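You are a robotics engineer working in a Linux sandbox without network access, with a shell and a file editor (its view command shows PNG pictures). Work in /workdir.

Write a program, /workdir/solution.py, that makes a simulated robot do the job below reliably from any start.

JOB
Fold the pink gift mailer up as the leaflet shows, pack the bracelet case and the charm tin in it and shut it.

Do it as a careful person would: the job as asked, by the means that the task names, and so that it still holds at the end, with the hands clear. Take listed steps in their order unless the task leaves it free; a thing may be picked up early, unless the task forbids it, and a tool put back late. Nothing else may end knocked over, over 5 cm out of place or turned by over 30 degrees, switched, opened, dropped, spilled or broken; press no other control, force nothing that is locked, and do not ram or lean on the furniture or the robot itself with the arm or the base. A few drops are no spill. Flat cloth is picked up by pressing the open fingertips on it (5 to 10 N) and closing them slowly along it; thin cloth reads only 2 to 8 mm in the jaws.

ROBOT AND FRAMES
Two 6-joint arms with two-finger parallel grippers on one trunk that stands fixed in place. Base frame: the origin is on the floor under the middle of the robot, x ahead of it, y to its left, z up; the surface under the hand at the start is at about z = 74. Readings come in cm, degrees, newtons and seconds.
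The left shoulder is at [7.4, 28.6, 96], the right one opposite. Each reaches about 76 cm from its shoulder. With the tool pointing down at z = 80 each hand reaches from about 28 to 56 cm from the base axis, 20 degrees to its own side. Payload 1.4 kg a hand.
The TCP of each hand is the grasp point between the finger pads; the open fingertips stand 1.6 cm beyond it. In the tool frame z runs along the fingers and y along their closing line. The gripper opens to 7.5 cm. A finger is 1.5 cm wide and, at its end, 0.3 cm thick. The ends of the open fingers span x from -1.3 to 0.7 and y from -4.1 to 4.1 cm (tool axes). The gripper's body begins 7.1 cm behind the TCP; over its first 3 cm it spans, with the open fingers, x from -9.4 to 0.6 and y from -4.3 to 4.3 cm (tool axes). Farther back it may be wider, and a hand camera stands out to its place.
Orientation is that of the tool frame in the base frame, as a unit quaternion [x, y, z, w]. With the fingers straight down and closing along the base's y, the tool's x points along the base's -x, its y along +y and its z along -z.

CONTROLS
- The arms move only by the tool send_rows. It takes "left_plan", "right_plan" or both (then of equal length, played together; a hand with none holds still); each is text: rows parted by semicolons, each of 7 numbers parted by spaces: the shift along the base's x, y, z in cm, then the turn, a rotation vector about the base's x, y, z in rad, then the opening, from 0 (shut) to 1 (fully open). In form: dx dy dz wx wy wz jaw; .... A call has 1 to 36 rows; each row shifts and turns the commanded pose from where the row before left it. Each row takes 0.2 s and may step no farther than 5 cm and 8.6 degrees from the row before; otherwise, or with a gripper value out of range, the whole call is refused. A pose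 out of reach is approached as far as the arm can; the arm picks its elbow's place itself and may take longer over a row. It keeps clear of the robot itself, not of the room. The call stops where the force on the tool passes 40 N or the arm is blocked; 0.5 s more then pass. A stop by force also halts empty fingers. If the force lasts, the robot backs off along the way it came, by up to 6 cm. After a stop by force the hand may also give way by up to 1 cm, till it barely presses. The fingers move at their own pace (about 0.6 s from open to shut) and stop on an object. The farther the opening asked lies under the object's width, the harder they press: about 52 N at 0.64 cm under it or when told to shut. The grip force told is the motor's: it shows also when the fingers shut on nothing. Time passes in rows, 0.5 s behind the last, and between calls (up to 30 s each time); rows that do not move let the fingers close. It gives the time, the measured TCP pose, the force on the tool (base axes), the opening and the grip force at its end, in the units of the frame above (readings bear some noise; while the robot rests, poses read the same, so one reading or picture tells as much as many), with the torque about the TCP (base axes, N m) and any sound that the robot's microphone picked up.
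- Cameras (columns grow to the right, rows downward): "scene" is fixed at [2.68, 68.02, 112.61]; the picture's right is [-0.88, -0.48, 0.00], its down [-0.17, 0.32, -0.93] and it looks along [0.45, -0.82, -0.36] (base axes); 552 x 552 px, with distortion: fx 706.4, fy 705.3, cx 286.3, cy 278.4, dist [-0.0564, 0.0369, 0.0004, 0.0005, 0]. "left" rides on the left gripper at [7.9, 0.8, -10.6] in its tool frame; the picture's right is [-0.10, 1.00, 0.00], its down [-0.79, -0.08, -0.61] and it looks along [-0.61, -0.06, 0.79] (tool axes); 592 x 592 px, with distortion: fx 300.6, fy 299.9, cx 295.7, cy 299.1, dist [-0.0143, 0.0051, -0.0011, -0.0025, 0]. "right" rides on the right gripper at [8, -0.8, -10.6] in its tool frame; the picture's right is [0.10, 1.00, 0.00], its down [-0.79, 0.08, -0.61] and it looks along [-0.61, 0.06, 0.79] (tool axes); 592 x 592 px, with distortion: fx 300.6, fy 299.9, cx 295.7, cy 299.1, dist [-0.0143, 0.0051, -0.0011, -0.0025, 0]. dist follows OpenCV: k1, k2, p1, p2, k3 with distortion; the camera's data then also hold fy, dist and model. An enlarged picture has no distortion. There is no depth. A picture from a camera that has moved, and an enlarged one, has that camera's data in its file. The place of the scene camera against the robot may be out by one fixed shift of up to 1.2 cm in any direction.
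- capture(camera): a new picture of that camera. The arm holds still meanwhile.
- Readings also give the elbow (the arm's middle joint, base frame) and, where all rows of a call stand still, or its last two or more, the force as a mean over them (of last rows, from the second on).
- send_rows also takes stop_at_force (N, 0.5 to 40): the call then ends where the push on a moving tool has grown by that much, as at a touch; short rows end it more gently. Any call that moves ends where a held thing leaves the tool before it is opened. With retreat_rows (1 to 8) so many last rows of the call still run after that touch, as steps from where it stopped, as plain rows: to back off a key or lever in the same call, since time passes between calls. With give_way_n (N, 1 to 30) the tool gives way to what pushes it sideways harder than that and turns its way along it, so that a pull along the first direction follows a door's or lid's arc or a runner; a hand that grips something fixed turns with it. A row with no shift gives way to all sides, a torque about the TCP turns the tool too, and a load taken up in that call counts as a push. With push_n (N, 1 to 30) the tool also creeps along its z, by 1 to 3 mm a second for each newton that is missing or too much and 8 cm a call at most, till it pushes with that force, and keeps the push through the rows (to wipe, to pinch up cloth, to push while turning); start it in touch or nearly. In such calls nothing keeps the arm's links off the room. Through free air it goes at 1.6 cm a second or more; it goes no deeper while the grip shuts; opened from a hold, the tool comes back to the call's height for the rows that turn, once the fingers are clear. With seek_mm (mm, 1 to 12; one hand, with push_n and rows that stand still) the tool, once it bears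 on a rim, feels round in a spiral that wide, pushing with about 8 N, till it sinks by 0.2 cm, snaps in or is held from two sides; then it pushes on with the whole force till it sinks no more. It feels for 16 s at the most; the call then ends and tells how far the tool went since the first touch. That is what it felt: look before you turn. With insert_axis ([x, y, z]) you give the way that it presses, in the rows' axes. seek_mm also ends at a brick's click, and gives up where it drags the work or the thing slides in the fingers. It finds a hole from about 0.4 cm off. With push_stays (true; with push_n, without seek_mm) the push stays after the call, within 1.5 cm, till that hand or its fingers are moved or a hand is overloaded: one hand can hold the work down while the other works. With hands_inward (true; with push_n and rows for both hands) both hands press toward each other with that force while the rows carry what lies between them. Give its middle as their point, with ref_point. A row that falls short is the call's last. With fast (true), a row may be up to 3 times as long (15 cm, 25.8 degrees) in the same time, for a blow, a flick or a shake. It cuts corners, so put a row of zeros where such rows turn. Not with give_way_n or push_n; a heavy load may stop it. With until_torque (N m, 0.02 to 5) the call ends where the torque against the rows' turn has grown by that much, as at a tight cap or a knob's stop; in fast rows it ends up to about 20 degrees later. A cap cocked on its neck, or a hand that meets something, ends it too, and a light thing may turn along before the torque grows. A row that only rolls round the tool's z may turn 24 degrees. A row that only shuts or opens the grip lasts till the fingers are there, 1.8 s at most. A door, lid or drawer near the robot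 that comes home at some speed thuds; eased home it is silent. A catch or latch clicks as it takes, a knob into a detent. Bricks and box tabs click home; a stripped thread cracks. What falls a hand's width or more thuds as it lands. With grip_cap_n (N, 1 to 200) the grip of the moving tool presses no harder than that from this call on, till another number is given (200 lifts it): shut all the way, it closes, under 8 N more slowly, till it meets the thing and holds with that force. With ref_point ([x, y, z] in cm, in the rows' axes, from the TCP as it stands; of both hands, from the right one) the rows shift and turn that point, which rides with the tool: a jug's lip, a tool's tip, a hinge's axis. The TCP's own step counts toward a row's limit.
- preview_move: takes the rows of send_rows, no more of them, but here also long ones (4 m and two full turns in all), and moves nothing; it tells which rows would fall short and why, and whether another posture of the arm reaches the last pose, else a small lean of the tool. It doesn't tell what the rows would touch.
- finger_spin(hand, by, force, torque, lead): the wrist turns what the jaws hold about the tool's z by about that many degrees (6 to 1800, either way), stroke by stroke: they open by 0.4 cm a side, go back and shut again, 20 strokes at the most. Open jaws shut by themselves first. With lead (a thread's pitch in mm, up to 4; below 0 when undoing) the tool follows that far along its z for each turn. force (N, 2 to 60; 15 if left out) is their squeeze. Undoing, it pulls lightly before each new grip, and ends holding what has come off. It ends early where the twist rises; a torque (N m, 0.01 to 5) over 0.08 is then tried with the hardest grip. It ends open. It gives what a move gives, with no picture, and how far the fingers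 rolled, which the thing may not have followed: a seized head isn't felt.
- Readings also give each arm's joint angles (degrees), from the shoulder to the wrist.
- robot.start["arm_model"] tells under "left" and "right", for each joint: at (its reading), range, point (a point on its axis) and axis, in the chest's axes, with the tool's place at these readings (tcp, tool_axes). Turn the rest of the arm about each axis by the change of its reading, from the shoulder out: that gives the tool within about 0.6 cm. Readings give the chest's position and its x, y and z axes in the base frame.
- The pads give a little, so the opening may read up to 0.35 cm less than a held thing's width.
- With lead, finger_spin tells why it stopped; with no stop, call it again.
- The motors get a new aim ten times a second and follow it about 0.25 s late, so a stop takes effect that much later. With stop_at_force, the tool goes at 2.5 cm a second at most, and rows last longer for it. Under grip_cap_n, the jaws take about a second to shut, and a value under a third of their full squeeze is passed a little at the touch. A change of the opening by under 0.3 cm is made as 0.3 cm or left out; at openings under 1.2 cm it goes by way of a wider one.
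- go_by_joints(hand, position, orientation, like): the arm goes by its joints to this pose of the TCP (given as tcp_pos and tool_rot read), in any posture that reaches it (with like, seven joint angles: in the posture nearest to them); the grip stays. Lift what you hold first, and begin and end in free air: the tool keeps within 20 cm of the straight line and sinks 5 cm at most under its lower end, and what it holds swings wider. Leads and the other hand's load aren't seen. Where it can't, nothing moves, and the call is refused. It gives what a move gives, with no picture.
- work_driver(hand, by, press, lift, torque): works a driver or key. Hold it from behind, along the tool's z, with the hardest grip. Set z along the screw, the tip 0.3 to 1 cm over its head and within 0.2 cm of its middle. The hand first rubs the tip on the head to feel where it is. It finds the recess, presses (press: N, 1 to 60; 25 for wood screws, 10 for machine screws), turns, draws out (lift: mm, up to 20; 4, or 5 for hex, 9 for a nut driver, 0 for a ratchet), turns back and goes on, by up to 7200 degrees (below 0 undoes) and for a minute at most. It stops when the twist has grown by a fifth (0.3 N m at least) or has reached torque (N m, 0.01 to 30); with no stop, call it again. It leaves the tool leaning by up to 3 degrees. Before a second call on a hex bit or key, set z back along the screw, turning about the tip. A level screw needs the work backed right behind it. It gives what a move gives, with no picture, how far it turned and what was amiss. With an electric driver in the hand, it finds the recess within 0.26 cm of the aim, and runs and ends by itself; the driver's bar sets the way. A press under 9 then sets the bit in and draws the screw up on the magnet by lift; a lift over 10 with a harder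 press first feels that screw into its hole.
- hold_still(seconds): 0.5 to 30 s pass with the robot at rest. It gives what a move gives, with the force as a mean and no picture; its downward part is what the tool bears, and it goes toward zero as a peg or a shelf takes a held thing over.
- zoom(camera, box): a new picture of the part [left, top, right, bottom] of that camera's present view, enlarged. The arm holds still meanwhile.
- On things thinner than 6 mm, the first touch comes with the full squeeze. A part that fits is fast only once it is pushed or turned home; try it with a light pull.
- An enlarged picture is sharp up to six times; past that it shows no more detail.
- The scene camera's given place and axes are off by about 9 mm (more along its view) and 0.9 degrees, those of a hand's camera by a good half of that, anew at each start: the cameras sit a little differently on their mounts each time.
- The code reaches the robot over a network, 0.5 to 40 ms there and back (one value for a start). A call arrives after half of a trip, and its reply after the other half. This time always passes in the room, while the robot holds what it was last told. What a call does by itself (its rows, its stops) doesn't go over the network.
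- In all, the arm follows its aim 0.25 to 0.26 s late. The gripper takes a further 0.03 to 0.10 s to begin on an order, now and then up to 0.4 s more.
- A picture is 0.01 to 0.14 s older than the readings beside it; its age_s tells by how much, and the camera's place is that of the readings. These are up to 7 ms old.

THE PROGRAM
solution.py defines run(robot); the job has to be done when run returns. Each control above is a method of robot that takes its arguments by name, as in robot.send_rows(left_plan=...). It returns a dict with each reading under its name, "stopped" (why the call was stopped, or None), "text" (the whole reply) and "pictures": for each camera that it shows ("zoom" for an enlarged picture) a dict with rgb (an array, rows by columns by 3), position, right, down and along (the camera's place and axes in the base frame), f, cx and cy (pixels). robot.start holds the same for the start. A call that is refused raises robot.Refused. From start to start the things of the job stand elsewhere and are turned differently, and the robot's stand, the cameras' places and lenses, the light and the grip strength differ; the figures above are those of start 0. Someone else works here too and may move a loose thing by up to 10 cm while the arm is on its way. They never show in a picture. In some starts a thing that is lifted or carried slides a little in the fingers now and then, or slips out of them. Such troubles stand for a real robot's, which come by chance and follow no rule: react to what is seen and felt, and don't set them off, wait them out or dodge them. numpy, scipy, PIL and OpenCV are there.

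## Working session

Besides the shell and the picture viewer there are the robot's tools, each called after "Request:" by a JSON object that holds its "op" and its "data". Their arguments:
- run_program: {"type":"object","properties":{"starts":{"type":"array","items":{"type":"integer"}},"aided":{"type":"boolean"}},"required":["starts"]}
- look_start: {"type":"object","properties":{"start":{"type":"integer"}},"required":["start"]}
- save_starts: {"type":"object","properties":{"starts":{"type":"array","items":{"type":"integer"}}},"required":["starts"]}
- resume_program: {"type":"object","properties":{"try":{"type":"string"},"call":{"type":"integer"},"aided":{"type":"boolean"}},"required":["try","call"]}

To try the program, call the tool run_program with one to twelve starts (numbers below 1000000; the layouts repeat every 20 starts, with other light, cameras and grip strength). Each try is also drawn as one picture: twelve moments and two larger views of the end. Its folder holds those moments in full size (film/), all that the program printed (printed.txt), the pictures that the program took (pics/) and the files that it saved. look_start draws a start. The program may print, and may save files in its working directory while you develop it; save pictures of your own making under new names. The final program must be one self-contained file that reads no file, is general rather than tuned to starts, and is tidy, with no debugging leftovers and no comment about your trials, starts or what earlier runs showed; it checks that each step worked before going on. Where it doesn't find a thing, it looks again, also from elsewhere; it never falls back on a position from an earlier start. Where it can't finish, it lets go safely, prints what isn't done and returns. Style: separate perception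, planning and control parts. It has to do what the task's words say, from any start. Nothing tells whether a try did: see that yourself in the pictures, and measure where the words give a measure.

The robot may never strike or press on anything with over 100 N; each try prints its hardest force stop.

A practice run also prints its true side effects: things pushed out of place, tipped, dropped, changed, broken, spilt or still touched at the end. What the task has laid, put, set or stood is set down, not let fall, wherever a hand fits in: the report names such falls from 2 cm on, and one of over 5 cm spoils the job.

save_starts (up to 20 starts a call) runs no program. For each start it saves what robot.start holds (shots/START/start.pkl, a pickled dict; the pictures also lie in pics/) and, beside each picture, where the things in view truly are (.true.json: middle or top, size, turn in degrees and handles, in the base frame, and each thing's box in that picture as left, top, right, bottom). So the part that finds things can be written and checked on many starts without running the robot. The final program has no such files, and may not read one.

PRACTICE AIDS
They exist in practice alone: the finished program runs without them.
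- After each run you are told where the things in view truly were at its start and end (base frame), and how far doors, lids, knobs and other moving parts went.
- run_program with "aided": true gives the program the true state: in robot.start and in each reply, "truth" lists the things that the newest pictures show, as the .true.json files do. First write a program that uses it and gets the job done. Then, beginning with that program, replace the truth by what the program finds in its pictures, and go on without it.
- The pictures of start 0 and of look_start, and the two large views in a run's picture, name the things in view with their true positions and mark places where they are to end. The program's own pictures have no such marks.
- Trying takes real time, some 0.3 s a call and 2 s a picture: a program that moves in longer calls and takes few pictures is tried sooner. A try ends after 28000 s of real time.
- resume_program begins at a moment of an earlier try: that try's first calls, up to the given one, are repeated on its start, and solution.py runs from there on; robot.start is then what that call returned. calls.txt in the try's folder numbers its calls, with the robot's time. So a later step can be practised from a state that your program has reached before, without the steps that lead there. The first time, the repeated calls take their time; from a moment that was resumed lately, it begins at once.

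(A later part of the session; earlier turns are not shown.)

View /tmp/a.png

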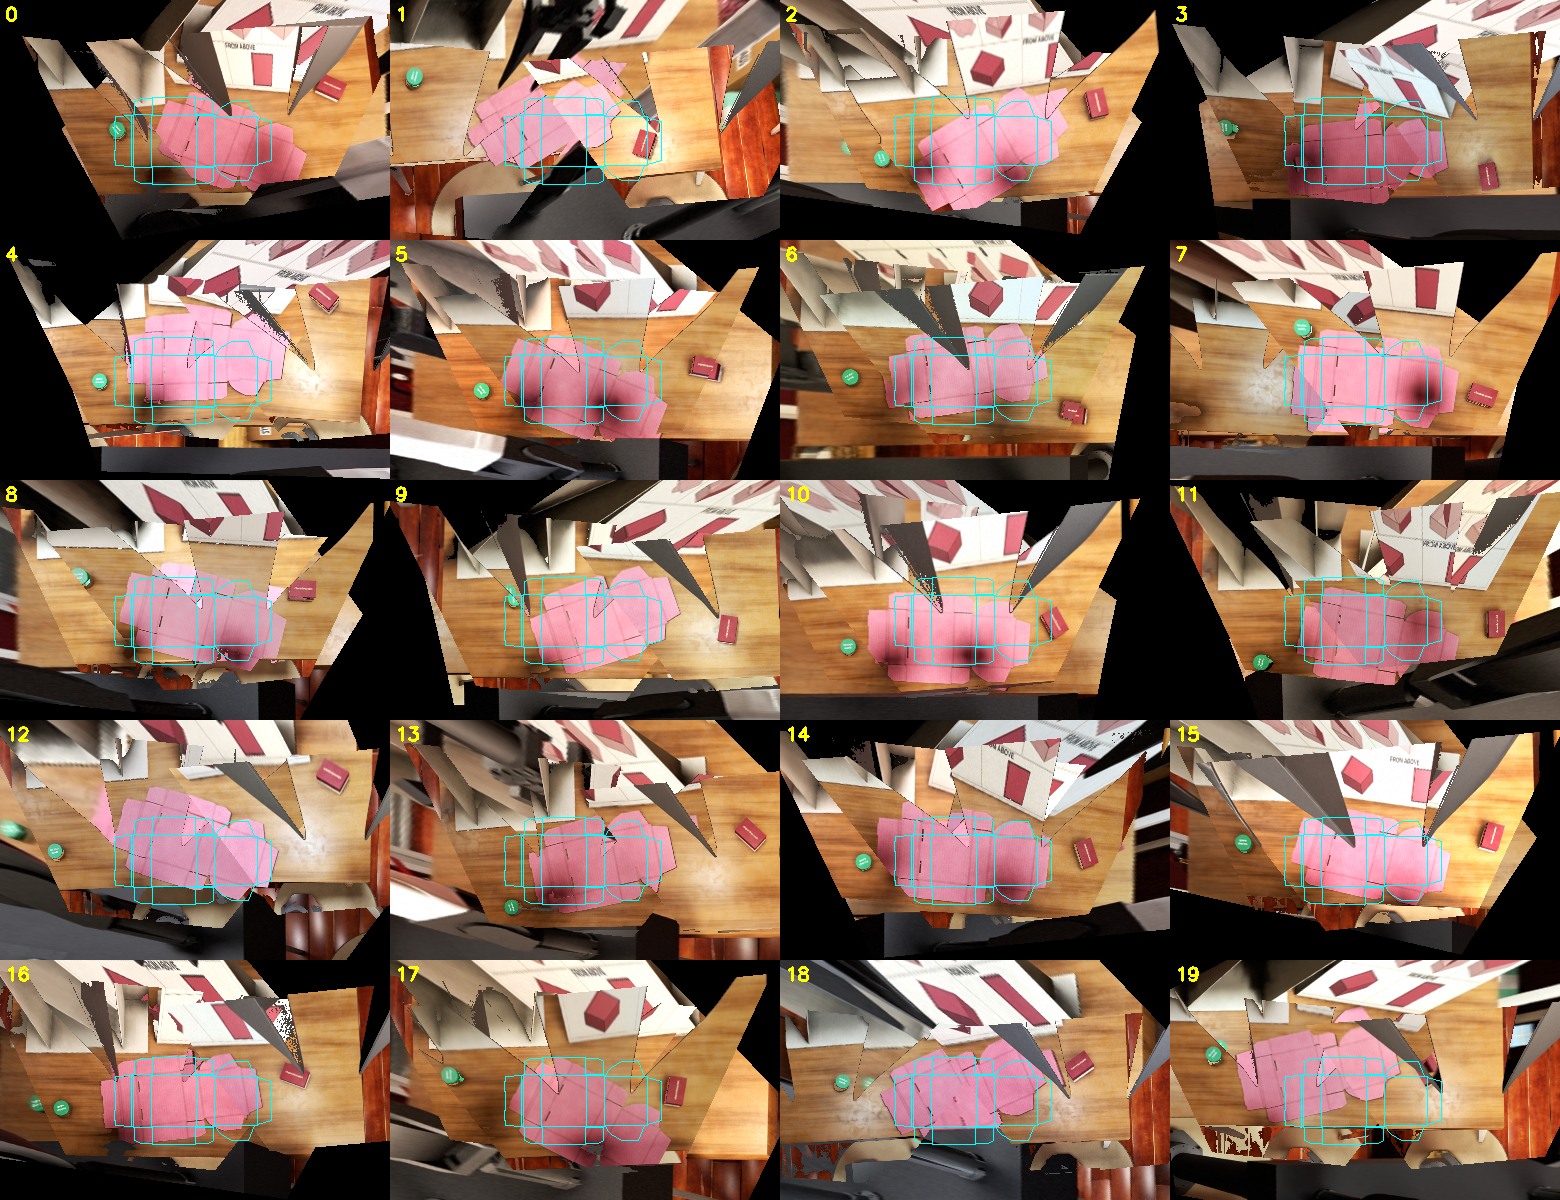

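```bash
cd /workdir && grep -l "def calibrate" -r . --include=*.py; grep -h -A22 "def calibrate" -r runs/007_start14/solution.py dev/*.py runs/006*/solution.py 2>/dev/null | head -40; head -20 runs/008_start14/log.txt | cut -c1-200; ls runs/008_start14/pics/*.png; python3 - <<'E'
import sys; sys.path.insert(0,'/workdir/dev')
from harness import *
for i in range(20):
    st=pickle.load(open(f'/workdir/shots/{i}/start.pkl','rb'))
    print(i,np.round(st['left_tcp_pos']),np.round(st['right_tcp_pos']),np.round(st['pictures']['scene']['position']),round(st['pictures']['scene']['f']),st['pictures']['left']['rgb'].shape[0],round(st['pictures']['left']['f']))
E
```

```text
tips True
left (149, 157)
left (216, 218)
left (139, 152)
left (115, 115)
left (154, 165)
left (188, 196)
[ 0.37 -0.13  0.68 -2.43  1.46  1.51  0.    0.04  0.02  0.72  1.07  0.27 -0.37  0.11  0.35  0.13 -0.58 -0.36 -0.15 -0.19  0.66 -0.34  0.21  0.02]
tips True
right (182, 188)
right (176, 176)
right (129, 130)
right (127, 127)
right (122, 123)
right (185, 195)
[-0.07  0.05  0.11  3.62  1.4  -2.99  0.    0.04  0.03  0.7   1.11  0.3   1.52  0.57 -0.45 -0.04 -0.9  -0.07  0.11  0.28  1.25  0.08  0.03 -0.32]
CHECKPOINT cal call 29
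#31 above  l tip[-0.01  2.91  1.24] lag[-0.01 -0.1   0.24] F[-0.  0.  2.] box 38.2 3.9 74.1 y-3 t0 | 
#32 z0.4  l tip[0.01 2.86 0.6 ] lag[ 0.01 -0.14  0.2 ] F[-0.  0.  3.] box 38.2 3.9 74.1 y-3 t0 | 
#33 z0.0  l tip[0.01 2.87 0.22] lag[ 0.01 -0.13  0.22] F[-0.  0.  3.] box 38.2 3.9 74.1 y-3 t0 | 
runs/008_start14/pics/000_left.png
runs/008_start14/pics/000_right.png
runs/008_start14/pics/000_scene.png
runs/008_start14/pics/004_zoom.png
runs/008_start14/pics/005_left.png
runs/008_start14/pics/007_left.png
runs/008_start14/pics/010_left.png
runs/008_start14/pics/012_left.png
runs/008_start14/pics/015_left.png
runs/008_start14/pics/017_left.png
runs/008_start14/pics/021_zoom.png
runs/008_start14/pics/022_right.png
runs/008_start14/pics/025_right.png
runs/008_start14/pics/027_right.png
runs/008_start14/pics/030_right.png
runs/008_start14/pics/032_right.png
runs/008_start14/pics/035_right.png
0 [27.  5. 95.] [ 36. -26.  95.] [  3.  68. 113.] 706 592 301
1 [ 20.  52. 102.] [ 30. -39.  95.] [-61. 123. 159.] 706 592 301
2 [32. 10. 95.] [ 30. -15. 102.] [  4. -89. 109.] 706 592 301
3 [31. 12. 95.] [ 34. -51.  95.] [ 21.  91. 115.] 673 592 301
4 [33.  8. 95.] [ 32. -54.  95.] [ 14.  78. 112.] 706 592 301
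5 [32.  9. 95.] [ 31. -13.  95.] [  -1. -116.  137.] 706 592 301
6 [36. 17. 95.] [ 32. -11.  95.] [ 19. -80. 126.] 468 592 301
7 [28. 43. 98.] [ 33. -22.  97.] [ 17. -87. 115.] 576 592 301
8 [31. 13. 95.] [ 29. -16.  98.] [  3. -80. 108.] 583 592 301
9 [26.  7. 99.] [ 28. -57.  95.] [ 12. 101. 120.] 706 592 301
10 [ 28.  18. 101.] [27. -3. 99.] [ 18. -79. 106.] 544 592 301
11 [32. 11. 99.] [ 36. -24.  95.] [ -3.  77. 107.] 706 592 301
12 [ 31.  13. 100.] [ 34. -51.  95.] [ -8. -87. 110.] 437 592 301
13 [27.  4. 97.] [ 27. -58.  95.] [ -13. -137.  130.] 706 592 301
14 [35. 18. 95.] [ 30. -14. 100.] [  5.  82. 114.] 706 592 301
15 [32. 11. 95.] [ 30. -14.  99.] [  4. -84. 120.] 706 592 301
16 [30. 14. 99.] [ 35. -49.  95.] [  1. -87. 108.] 706 592 301
17 [35. 19. 95.] [ 26.  -8. 101.] [ -11. -111.  117.] 706 592 301
18 [24. 48. 98.] [ 28. -44.  95.] [ -28. -148.  121.] 706 592 301
19 [31. 25. 95.] [ 30. -39.  95.] [ 30. 122. 141.] 706 592 301
```

```bash
cd /workdir; ls; ls src dev; wc -l src/*.py; ls runs | tail -5
```

```text
dev
pics
runs
shots
solution.py
src
start0
dev:
__pycache__
armerr.py
cam0.py
clear.py
fitbody.py
fitclear.py
fitclear2.py
fitclear3.py
flat0.py
geo.py
harness.py
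last.sh
layouts.py
lib0.py
meas.py
mock.py
mont.py
ortho.py
probe_shut.py
reach.py
stiff.py
tips0.py

src:
a_head.py
b_geometry.py
c_perception.py
d_control.py
e_planning.py
   21 src/a_head.py
  185 src/b_geometry.py
  273 src/c_perception.py
  231 src/d_control.py
  248 src/e_planning.py
  958 total
044_start14
045_start14
046_start14
047_start14
048_start14
```

```bash
cd /workdir; cat src/a_head.py src/b_geometry.py src/c_perception.py
```

```text
"""Fold a roll-end gift mailer with two arms, pack two things in it and shut it.

Parts: geometry (mailer and arm models), perception (one estimate of the arms'
errors and the mailer's state, fed by pictures), control (moves in true
coordinates) and planning (the folding steps).  Units: cm and degrees.
"""
import re

import cv2
import numpy as np
from scipy.ndimage import map_coordinates
from scipy.spatial.transform import Rotation

HANDS = ("left", "right")
TABLE = 74.0
EX, EY, EZ = np.eye(3)


class Trouble(Exception):
    """A step cannot be carried out or did not work."""


# =============================================================================
# Geometry
# =============================================================================

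def vec(*values):
    return np.array(values, float)


def unit(v):
    return v / (np.linalg.norm(v, axis=-1, keepdims=True) + 1e-12)


def turn(axis, degrees):
    """Rotation matrix about a unit axis."""
    return cv2.Rodrigues(np.asarray(axis, float) * np.radians(degrees))[0]


def turn_vector(rotation):
    """Rotation vector of a matrix, in radians."""
    return Rotation.from_matrix(rotation).as_rotvec()


def sin(degrees):
    return np.sin(np.radians(degrees))


def cos(degrees):
    return np.cos(np.radians(degrees))


def wrap(degrees, period=360.0):
    return (degrees + period / 2) % period - period / 2


def frame(rotation=None, position=(0, 0, 0)):
    out = np.eye(4)
    if rotation is not None:
        out[:3, :3] = rotation
    out[:3, 3] = position
    return out


def small_frame(shift, degrees, about=np.zeros(3)):
    """A shift and a turn (rotation vector in degrees) about a point."""
    rotation = turn(degrees, 1.0)
    return frame(rotation, about + shift - rotation @ about)


def invert(pose):
    return frame(pose[:3, :3].T, -pose[:3, :3].T @ pose[:3, 3])


def carry(pose, points):
    return np.asarray(points, float) @ pose[:3, :3].T + pose[:3, 3]


def square_up(matrix):
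    u, _, vt = np.linalg.svd(matrix)
    return u @ vt


# ---- The mailer --------------------------------------------------------------
# Mailer axes: origin in the middle of the floor panel's thickness, x toward the
# far side wall, y toward the front wall, z up.  Outlines are those of the flat blank.

CARD = 0.3
SIDE_X, END_Y, WALL, EAR_Y = 8.65, 7.65, 5.72, 7.33
ROLL_Y, INNER_Y, INNER_END = 13.35, 14.02, 19.49
LID_Y, FLAP_Y, FLAP_END, WING_X = -13.37, -27.67, -32.45, 8.2


def both_halves(half):
    return half + [(-x, y) for x, y in reversed(half)]


class Panel:
    def __init__(self, parent, pivot, axis, outline, holes=()):
        self.parent = parent
        self.pivot = vec(*pivot, 0)
        self.axis = np.asarray(axis, float)
        points = np.array(outline, np.float32)
        self.outline = points if cv2.contourArea(points, True) > 0 else points[::-1].copy()
        self.holes = [np.array(h, np.float32) for h in holes]


def make_panels():
    slot = [(3.05, 6.73), (3.05, 7.16), (6.65, 7.16), (6.65, 6.73)]
    panels = {
        "floor": Panel(None, (0, 0), EX, both_halves([(SIDE_X, -END_Y), (SIDE_X, END_Y)]),
                       [slot, [(-x, y) for x, y in reversed(slot)]]),
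        "front": Panel("floor", (0, END_Y), EX, both_halves([(8.75, END_Y), (8.75, ROLL_Y)])),
        "roll": Panel("front", (0, ROLL_Y), EX, both_halves([(8.45, ROLL_Y), (8.45, INNER_Y)])),
        "inner": Panel("roll", (0, INNER_Y), EX, both_halves(
            [(8.45, INNER_Y), (8.2, INNER_END), (6.55, INNER_END), (6.45, 19.79),
             (3.15, 19.79), (3.05, INNER_END)])),
        "back": Panel("floor", (0, -END_Y), -EX, both_halves([(SIDE_X, LID_Y), (SIDE_X, -END_Y)])),
        "lid": Panel("back", (0, LID_Y), -EX, both_halves([(WING_X, FLAP_Y), (WING_X, LID_Y)])),
        "flap": Panel("lid", (0, FLAP_Y), -EX, both_halves([(6.57, FLAP_END), (7.68, FLAP_Y)])),
    }
    ear = [(8.97, EAR_Y), (14.2, EAR_Y), (14.2, 11.3), (13.1, 13.25), (8.97, 13.25)]
    wing = [(WING_X, -26.93), (13.1, -24.97), (13.1, -19.25), (12.2, -17.45), (11.2, -15.95),
            (10.2, -14.8), (9.2, -14.12), (WING_X, -13.9)]
    for name, s in (("far", 1), ("near", -1)):
        side = [(SIDE_X, -EAR_Y), (14.38, -EAR_Y), (14.38, EAR_Y), (SIDE_X, EAR_Y)]
        panels[name + " side"] = Panel("floor", (s * SIDE_X, 0), -s * EY, [(s * x, y) for x, y in side])
        for end, e in (("front", 1), ("back", -1)):
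            panels[f"{name} {end} ear"] = Panel(name + " side", (0, e * EAR_Y), e * EX,
                                                [(s * x, e * y) for x, y in ear])
        panels[name + " wing"] = Panel("lid", (s * WING_X, 0), -s * EY, [(s * x, y) for x, y in wing])
    return panels


PANELS = make_panels()
HINGES = [name for name in PANELS if name != "floor"]
SIDES = {1: "far", -1: "near"}


def hinge_chain(name):
    """The hinges between the floor and a panel."""
    return [] if name == "floor" else hinge_chain(PANELS[name].parent) + [name]


def panel_frames(floor, angles):
    """For each panel, the pose that takes flat-blank points to their folded place."""
    frames = {"floor": floor}
    for name in HINGES:
        panel = PANELS[name]
        frames[name] = frames[panel.parent] @ small_frame(0.0, panel.axis * angles[name], panel.pivot)
    return frames


# ---- The arms ----------------------------------------------------------------

JOINTS = [0, 1, 3, 4, 5, 6]
FINGERS_DOWN = np.diag([-1.0, 1.0, -1.0])
TIP = vec(0.15, 0, 1.6)


class Arm:
    """Kinematics of one arm as its motors read it."""

    def __init__(self, model, chest):
        self.rest = np.array(model["at"], float)[JOINTS]
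        self.limits = np.array(model["range"], float)[JOINTS]
        self.points = np.array(model["point"], float)[JOINTS] + chest
        self.axes = unit(np.array(model["axis"], float)[JOINTS])
        self.tool = frame(square_up(np.array(model["tool_axes"]).T), np.array(model["tcp"]) + chest)

    def chain(self, joints):
        """The tool's pose, and a point on and the direction of each joint's axis."""
        pose, points, axes = np.eye(4), [], []
        for point, axis, change in zip(self.points, self.axes, joints - self.rest):
            points.append(carry(pose, point))
            axes.append(pose[:3, :3] @ axis)
            pose = pose @ small_frame(0.0, axis * change, point)
        return pose @ self.tool, np.array(points), np.array(axes)

    def solve(self, goal, seed, margin=1.5):
        """Joint angles for a tool pose, and by how much they miss it."""
        joints = np.array(seed, float)
        for _ in range(40):
            pose, points, axes = self.chain(joints)
            miss = np.r_[goal[:3, 3] - pose[:3, 3], 15 * turn_vector(goal[:3, :3] @ pose[:3, :3].T)]
            if np.linalg.norm(miss) < 0.01:
                break
            jacobian = np.vstack([np.cross(axes, pose[:3, 3] - points).T, 15 * axes.T])
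            step = np.degrees(jacobian.T @ np.linalg.solve(jacobian @ jacobian.T + 0.5 * np.eye(6), miss))
            step *= min(1.0, 25 / np.abs(step).max())
            moved = np.clip(joints + step, self.limits[:, 0] + margin, self.limits[:, 1] - margin)
            if np.abs(moved - joints).max() < 0.002:
                break
            joints = moved
        return joints, np.linalg.norm(miss)

    def gravity(self, joints):
        """Rough torque of the links' weight on each joint, N m."""
        pose, points, axes = self.chain(joints)
        centres = [(points[1] + points[2]) / 2, (points[2] + points[3]) / 2, points[4],
                   0.7 * points[5] + 0.3 * pose[:3, 3]]
        torque = np.zeros(6)
        for centre, mass, last in zip(centres, (1.5, 1.0, 0.7, 0.9), (2, 3, 4, 6)):
            torque[:last] += (np.cross(centre - points[:last], -0.0981 * mass * EZ) * axes[:last]).sum(1)
        return torque


# =============================================================================
# Perception
# =============================================================================

class Picture:
    """A camera picture with its lens and the pose that the readings give it."""

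    def __init__(self, data, camera, joints=None, tool=None):
        self.rgb = data["rgb"]
        self.camera, self.joints, self.tool = camera, joints, tool
        self.focal = vec(data["f"], data.get("fy", data["f"]))
        self.centre = vec(data["cx"], data["cy"])
        self.dist = np.array(data.get("dist", np.zeros(5)), float)
        self.pose = frame(square_up(np.array([data["right"], data["down"], data["along"]]).T),
                          data["position"])
        self.size = vec(self.rgb.shape[1], self.rgb.shape[0])

    def project(self, pose, points):
        local = carry(invert(pose), points)
        flat = local[..., :2] / np.maximum(local[..., 2:], 0.5)
        x, y = np.clip(flat[..., 0], -2, 2), np.clip(flat[..., 1], -2, 2)
        k1, k2, p1, p2, k3 = self.dist
        r = x * x + y * y
        gain = 1 + r * (k1 + r * (k2 + r * k3))
        bent = np.stack([x * gain + 2 * p1 * x * y + p2 * (r + 2 * x * x),
                         y * gain + p1 * (r + 2 * y * y) + 2 * p2 * x * y], -1)
        return np.where(local[..., 2:] > 0.5, bent * self.focal + self.centre, -1e4)

    def rays(self, pose, pixels):
        lens = np.array([[self.focal[0], 0, self.centre[0]], [0, self.focal[1], self.centre[1]], [0, 0, 1]])
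        flat = cv2.undistortPoints(np.array(pixels, float).reshape(-1, 1, 2), lens, self.dist)[:, 0]
        return np.c_[flat, np.ones(len(flat))] @ pose[:3, :3].T

    def on_plane(self, pose, pixels, height):
        rays = self.rays(pose, pixels)
        return pose[:3, 3] + rays * ((height - pose[2, 3]) / np.minimum(rays[:, 2:], -1e-3))

    def inside(self, pixels, border=0):
        return ((pixels >= border) & (pixels <= self.size - 1 - border)).all(-1)


def sample(image, pixels):
    return map_coordinates(image, [pixels[..., 1], pixels[..., 0]], order=1, mode="nearest")


def pinkness(rgb):
    rgb = rgb.astype(np.float32)
    return rgb[..., 0] + rgb[..., 2] - 2 * rgb[..., 1]


FINGER_MARK = vec(0.6, 0.1, 1.37)


def find_fingertip(picture, near):
    """The pixel of the dark fingertip that reaches up to about this pixel."""
    scale = picture.focal[0] / 300
    corner = np.maximum(near - scale * vec(36, 32), 0).astype(int)
    end = (near + scale * vec(36, 48)).astype(int)
    grey = picture.rgb[corner[1]:end[1], corner[0]:end[0]].max(2).astype(np.float32)
    grey = cv2.GaussianBlur(grey, (0, 0), 0.4 * scale)
    dark, light = np.percentile(grey[-int(10 * scale):], 15), np.percentile(grey[:int(14 * scale)], 30)
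    count, labels, stats, _ = cv2.connectedComponentsWithStats((grey < (dark + light) / 2).astype(np.uint8))
    rooted = [i for i in range(1, count) if stats[i, 1] + stats[i, 3] == len(grey) and stats[i, 1] > 0]
    if not rooted or light - dark < 35:
        return None
    rows, columns = np.nonzero(labels == max(rooted, key=lambda i: stats[i, 4]))
    top = rows < rows.min() + 5 * scale
    if np.ptp(columns[top]) > 14 * scale:
        return None
    return corner + vec(columns[top].mean(), rows[top].mean())


def edge_samples(spacing=0.4):
    """Points along the cut edges of each panel, with their outward normals."""
    names, points, normals = [], [], []
    for name, panel in PANELS.items():
        others = [p.outline for n, p in PANELS.items() if n != name]
        for ring in [panel.outline] + panel.holes:
            for a, b in zip(ring, np.roll(ring, -1, 0)):
                length = np.linalg.norm(b - a)
                along = (b - a) / length
                normal = vec(along[1], -along[0])
                for s in np.arange(0.3, length - 0.25, spacing):
                    point = a + along * s
                    beyond = tuple(float(v) for v in point + 0.06 * normal)
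                    if all(cv2.pointPolygonTest(o, beyond, False) < 0 for o in others):
                        names.append(name)
                        points.append(vec(*point, 0))
                        normals.append(vec(*normal, 0))
    return np.array(names), np.array(points), np.array(normals)


EDGE_PANEL, EDGE_POINT, EDGE_NORMAL = edge_samples()
FINGER_HULL = np.array([(0.75, -0.1, 1.7), (-0.5, -0.1, 1.7), (0.75, 0.4, 1.7), (-0.5, 0.4, 1.7),
                        (0.8, 3.4, -7.1), (0.8, -0.1, -7.1), (-9.4, 3.4, -7.1), (-9.4, -0.1, -7.1)])


class Estimate:
    """Gaussian belief over the arms' errors, the mailer's pose and its hinge angles."""

    ARM_SPREAD = np.r_[[0.5, 0.7, 1.0, 2.5, 2.5, 2.5],      # joint offsets
                       [0.0, 0.04, 0.06, 0.35, 0.35, 0.3],   # sag per N m
                       [0.9, 0.9, 0.5, 0.6, 0.6, 0.5],       # place of the shoulder
                       [0.45, 0.45, 0.45, 0.4, 0.4, 0.4]]    # place of the camera
    ARM_MEAN = np.r_[np.zeros(6), [0.0, 0.04, 0.03, 0.6, 0.8, 0.3], np.zeros(12)]
    ARM = {"left": slice(0, 24), "right": slice(24, 48)}
    SCENE, POSE, ANGLES, JITTER = slice(48, 54), slice(54, 60), slice(60, 74), slice(74, 80)

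    def __init__(self, arms):
        self.arms = arms
        self.mean = np.r_[self.ARM_MEAN, self.ARM_MEAN, np.zeros(6),
                          [0, 0, TABLE + CARD / 2, 0, 0, 0], np.zeros(14 + 6)]
        spread = np.r_[self.ARM_SPREAD, self.ARM_SPREAD, [1.0, 1.0, 1.0, 0.8, 0.8, 0.8],
                       [5, 5, 0.001, 0.01, 0.01, 10], np.full(14, 0.1), np.ones(6)]
        self.cov = np.diag(spread ** 2 + 1e-8)

    # ---- what the belief says

    @property
    def floor(self):
        x, y, z, roll, pitch, yaw = self.mean[self.POSE]
        return frame(turn(vec(roll, pitch, 0), 1.0) @ turn(EZ, yaw), (x, y, z))

    @property
    def angles(self):
        return dict(zip(HINGES, self.mean[self.ANGLES]))

    def frames(self):
        return panel_frames(self.floor, self.angles)

    def index(self, hinge):
        return self.ANGLES.start + HINGES.index(hinge)

    def spread(self, hinge):
        return np.sqrt(self.cov[self.index(hinge), self.index(hinge)])

    def sag(self, hand):
        """How far each link bends beyond its motor, degrees per N m."""
        return np.maximum(self.mean[self.ARM[hand]][6:12], 0)

    def arm_errors(self, hand, joints, errors=None):
        """The joints' offsets and the shoulder's displacement at these joint angles."""
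        errors = self.mean[self.ARM[hand]] if errors is None else errors
        arm = self.arms[hand]
        return (errors[:6] + errors[6:12] * arm.gravity(joints),
                small_frame(errors[12:15], errors[15:18], arm.points[0]))

    def correction(self, hand, joints, errors=None):
        """Takes a pose that rides on the hand from where it is read to where it is."""
        offsets, shoulder = self.arm_errors(hand, joints, errors)
        arm = self.arms[hand]
        return shoulder @ arm.chain(joints + offsets)[0] @ invert(arm.chain(joints)[0])

    def camera(self, picture, state=None):
        state = self.mean if state is None else state
        if picture.camera == "scene":
            return picture.pose @ small_frame(state[self.SCENE][:3], state[self.SCENE][3:])
        errors, jitter = state[self.ARM[picture.camera]], state[self.JITTER]
        return (self.correction(picture.camera, picture.joints, errors) @ picture.tool
                @ small_frame(jitter[:3], jitter[3:], vec(-4.3, 0, -12))
                @ self.mounted(picture, errors))

    @staticmethod
    def mounted(picture, errors):
        """The camera's pose in its tool's frame."""
        return invert(picture.tool) @ picture.pose @ small_frame(errors[18:21], errors[21:24])

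    # ---- changing it

    def reset(self, index, value, spread):
        self.mean[index] = value
        self.cov[index, :] = self.cov[:, index] = 0
        self.cov[index, index] = spread ** 2

    def expect(self, hinge, angle, spread):
        self.reset(self.index(hinge), angle, spread)

    def loosen(self, shift, yaw):
        """The mailer may have slid by about this much."""
        for offset, spread in ((0, shift), (1, shift), (5, yaw)):
            self.cov[self.POSE.start + offset, self.POSE.start + offset] += spread ** 2

    def see_fingertips(self, picture, opening):
        """Ties the camera's mount to the fingertips that it shows."""
        part = self.ARM[picture.camera]
        marks = np.array([FINGER_MARK * (1, s, 1) + (0, s * opening / 2, 0) for s in (1, -1)])
        found = [find_fingertip(picture, p) for p in picture.project(self.mounted(picture, self.mean[part]), marks)]
        if any(f is None for f in found):
            return False

        def pixels(state):
            return picture.project(self.mounted(picture, state[part]), marks).ravel()

        state = self.mean.copy()
        for _ in range(4):
            slope = np.array([(pixels(state + 1e-3 * e) - pixels(state)) / 1e-3 for e in np.eye(len(state))]).T
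            miss = np.ravel(found) - pixels(state) + slope @ (state - self.mean)
            variance = slope @ self.cov @ slope.T + np.eye(4) * (0.4 * picture.focal[0] / 300) ** 2
            gain = self.cov @ slope.T @ np.linalg.inv(variance)
            state = self.mean + gain @ miss
        if miss @ np.linalg.solve(variance, miss) > 25:
            return False
        self.mean, self.cov = state, self.cov - gain @ slope @ self.cov
        return True

    def camera_slopes(self, picture):
        """How the camera shifts and turns (base axes, cm and rad) with each number of the state."""
        base = self.camera(picture)
        slopes = np.zeros((6, len(self.mean)))
        parts = [self.SCENE] if picture.camera == "scene" else [self.ARM[picture.camera], self.JITTER]
        for i in np.r_[tuple(parts)]:
            state = self.mean.copy()
            state[i] += 1e-3
            moved = self.camera(picture, state)
            slopes[:, i] = np.r_[moved[:3, 3] - base[:3, 3], turn_vector(moved[:3, :3] @ base[:3, :3].T)] / 1e-3
        return slopes

    def edge_slopes(self, picture, camera, camera_slopes, frames, names, points, normals):
        """How far each edge point moves along its picture normal with each number of the state."""
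        pixels = picture.project(camera, points)
        pull = np.stack([((picture.project(camera, points + 1e-3 * e) - pixels) * normals).sum(1) / 1e-3
                         for e in np.eye(3)], 1)
        slopes = -np.c_[pull, np.cross(points - camera[:3, 3], pull)] @ camera_slopes
        slopes[:, self.POSE] = np.c_[pull, np.radians(np.cross(points - frames["floor"][:3, 3], pull))]
        for hinge in HINGES:
            rides = np.isin(names, [n for n in HINGES if hinge in hinge_chain(n)])
            pivot, axis = carry(frames[hinge], PANELS[hinge].pivot), frames[hinge][:3, :3] @ PANELS[hinge].axis
            slopes[rides, self.index(hinge)] = np.radians(np.cross(points[rides] - pivot, pull[rides]) @ axis)
        return slopes

    def see_flat(self, picture, opening):
        for i, spread in zip(np.r_[self.JITTER], [0.04] * 3 + [0.15] * 3):
            self.reset(i, 0.0, spread)
        prior, information = self.mean.copy(), np.linalg.inv(self.cov)
        image = cv2.GaussianBlur(pinkness(picture.rgb), (0, 0), 0.7)
        mask = np.zeros(image.shape, np.uint8)
        mount = self.mounted(picture, self.mean[self.ARM[picture.camera]])
        for s in (1, -1):
            hull = picture.project(mount, FINGER_HULL * (1, s, 1) + (0, s * opening / 2, 0))
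            cv2.fillConvexPoly(mask, cv2.convexHull(hull.astype(np.int32)), 1)
        mask[420:] = 1
        mask = cv2.dilate(mask, np.ones((9, 9))).astype(np.float32)
        camera_slopes = self.camera_slopes(picture)
        cov = self.cov
        outer = np.array([n != "floor" and not (8.5 < abs(p[0]) < 9.1 and abs(p[1]) < 13.4)
                          for n, p in zip(EDGE_PANEL, EDGE_POINT)])
        for reach in (40, 40, 30, 20, 12, 8, 5, 4, 3, 3):
            camera, frames = self.camera(picture), self.frames()
            points = carry(frames["floor"], EDGE_POINT + EZ * CARD / 2)
            out = EDGE_NORMAL @ frames["floor"][:3, :3].T
            pixels = picture.project(camera, points)
            along = unit(picture.project(camera, points + 0.05 * np.cross(EZ, out)) - pixels)
            normals = along[:, ::-1] * (1, -1)
            normals *= np.sign(((picture.project(camera, points + 0.05 * out) - pixels) * normals).sum(1))[:, None]
            steps = np.arange(-reach - 1, reach + 1.1, 0.5)
            profile = sample(image, pixels[:, None] + steps[None, :, None] * normals[:, None])
            drop = profile[:, :-2] - profile[:, 2:]
            best = np.clip(drop.argmax(1), 1, drop.shape[1] - 2)
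            a, b, c = (drop[np.arange(len(best)), best + k] for k in (-1, 0, 1))
            offset = steps[best + 1] + 0.5 * np.clip(0.5 * (a - c) / (a - 2 * b + c - 1e-6), -1, 1)
            good = (picture.inside(pixels, 4) & (b > 12) & (np.abs(offset) < reach) & (sample(mask, pixels) < 0.5)
                    & (sample(mask, pixels + offset[:, None] * normals) < 0.5) & (outer | (reach < 4)))
            slopes = self.edge_slopes(picture, camera, camera_slopes, frames, EDGE_PANEL, points, normals)
            start, scale = self.mean.copy(), max(reach / 4, 0.6)
            for _ in range(4):
                miss = offset - slopes @ (self.mean - start)
                weight = 0.2 * good / (scale ** 2 + miss ** 2)
                cov = np.linalg.inv(information + slopes.T @ (slopes * weight[:, None]))
                self.mean = self.mean + cov @ (slopes.T @ (weight * miss) - information @ (self.mean - prior))
        self.cov = cov
        return int((good & (np.abs(miss) < 1.2)).sum()), int(good.sum())
```

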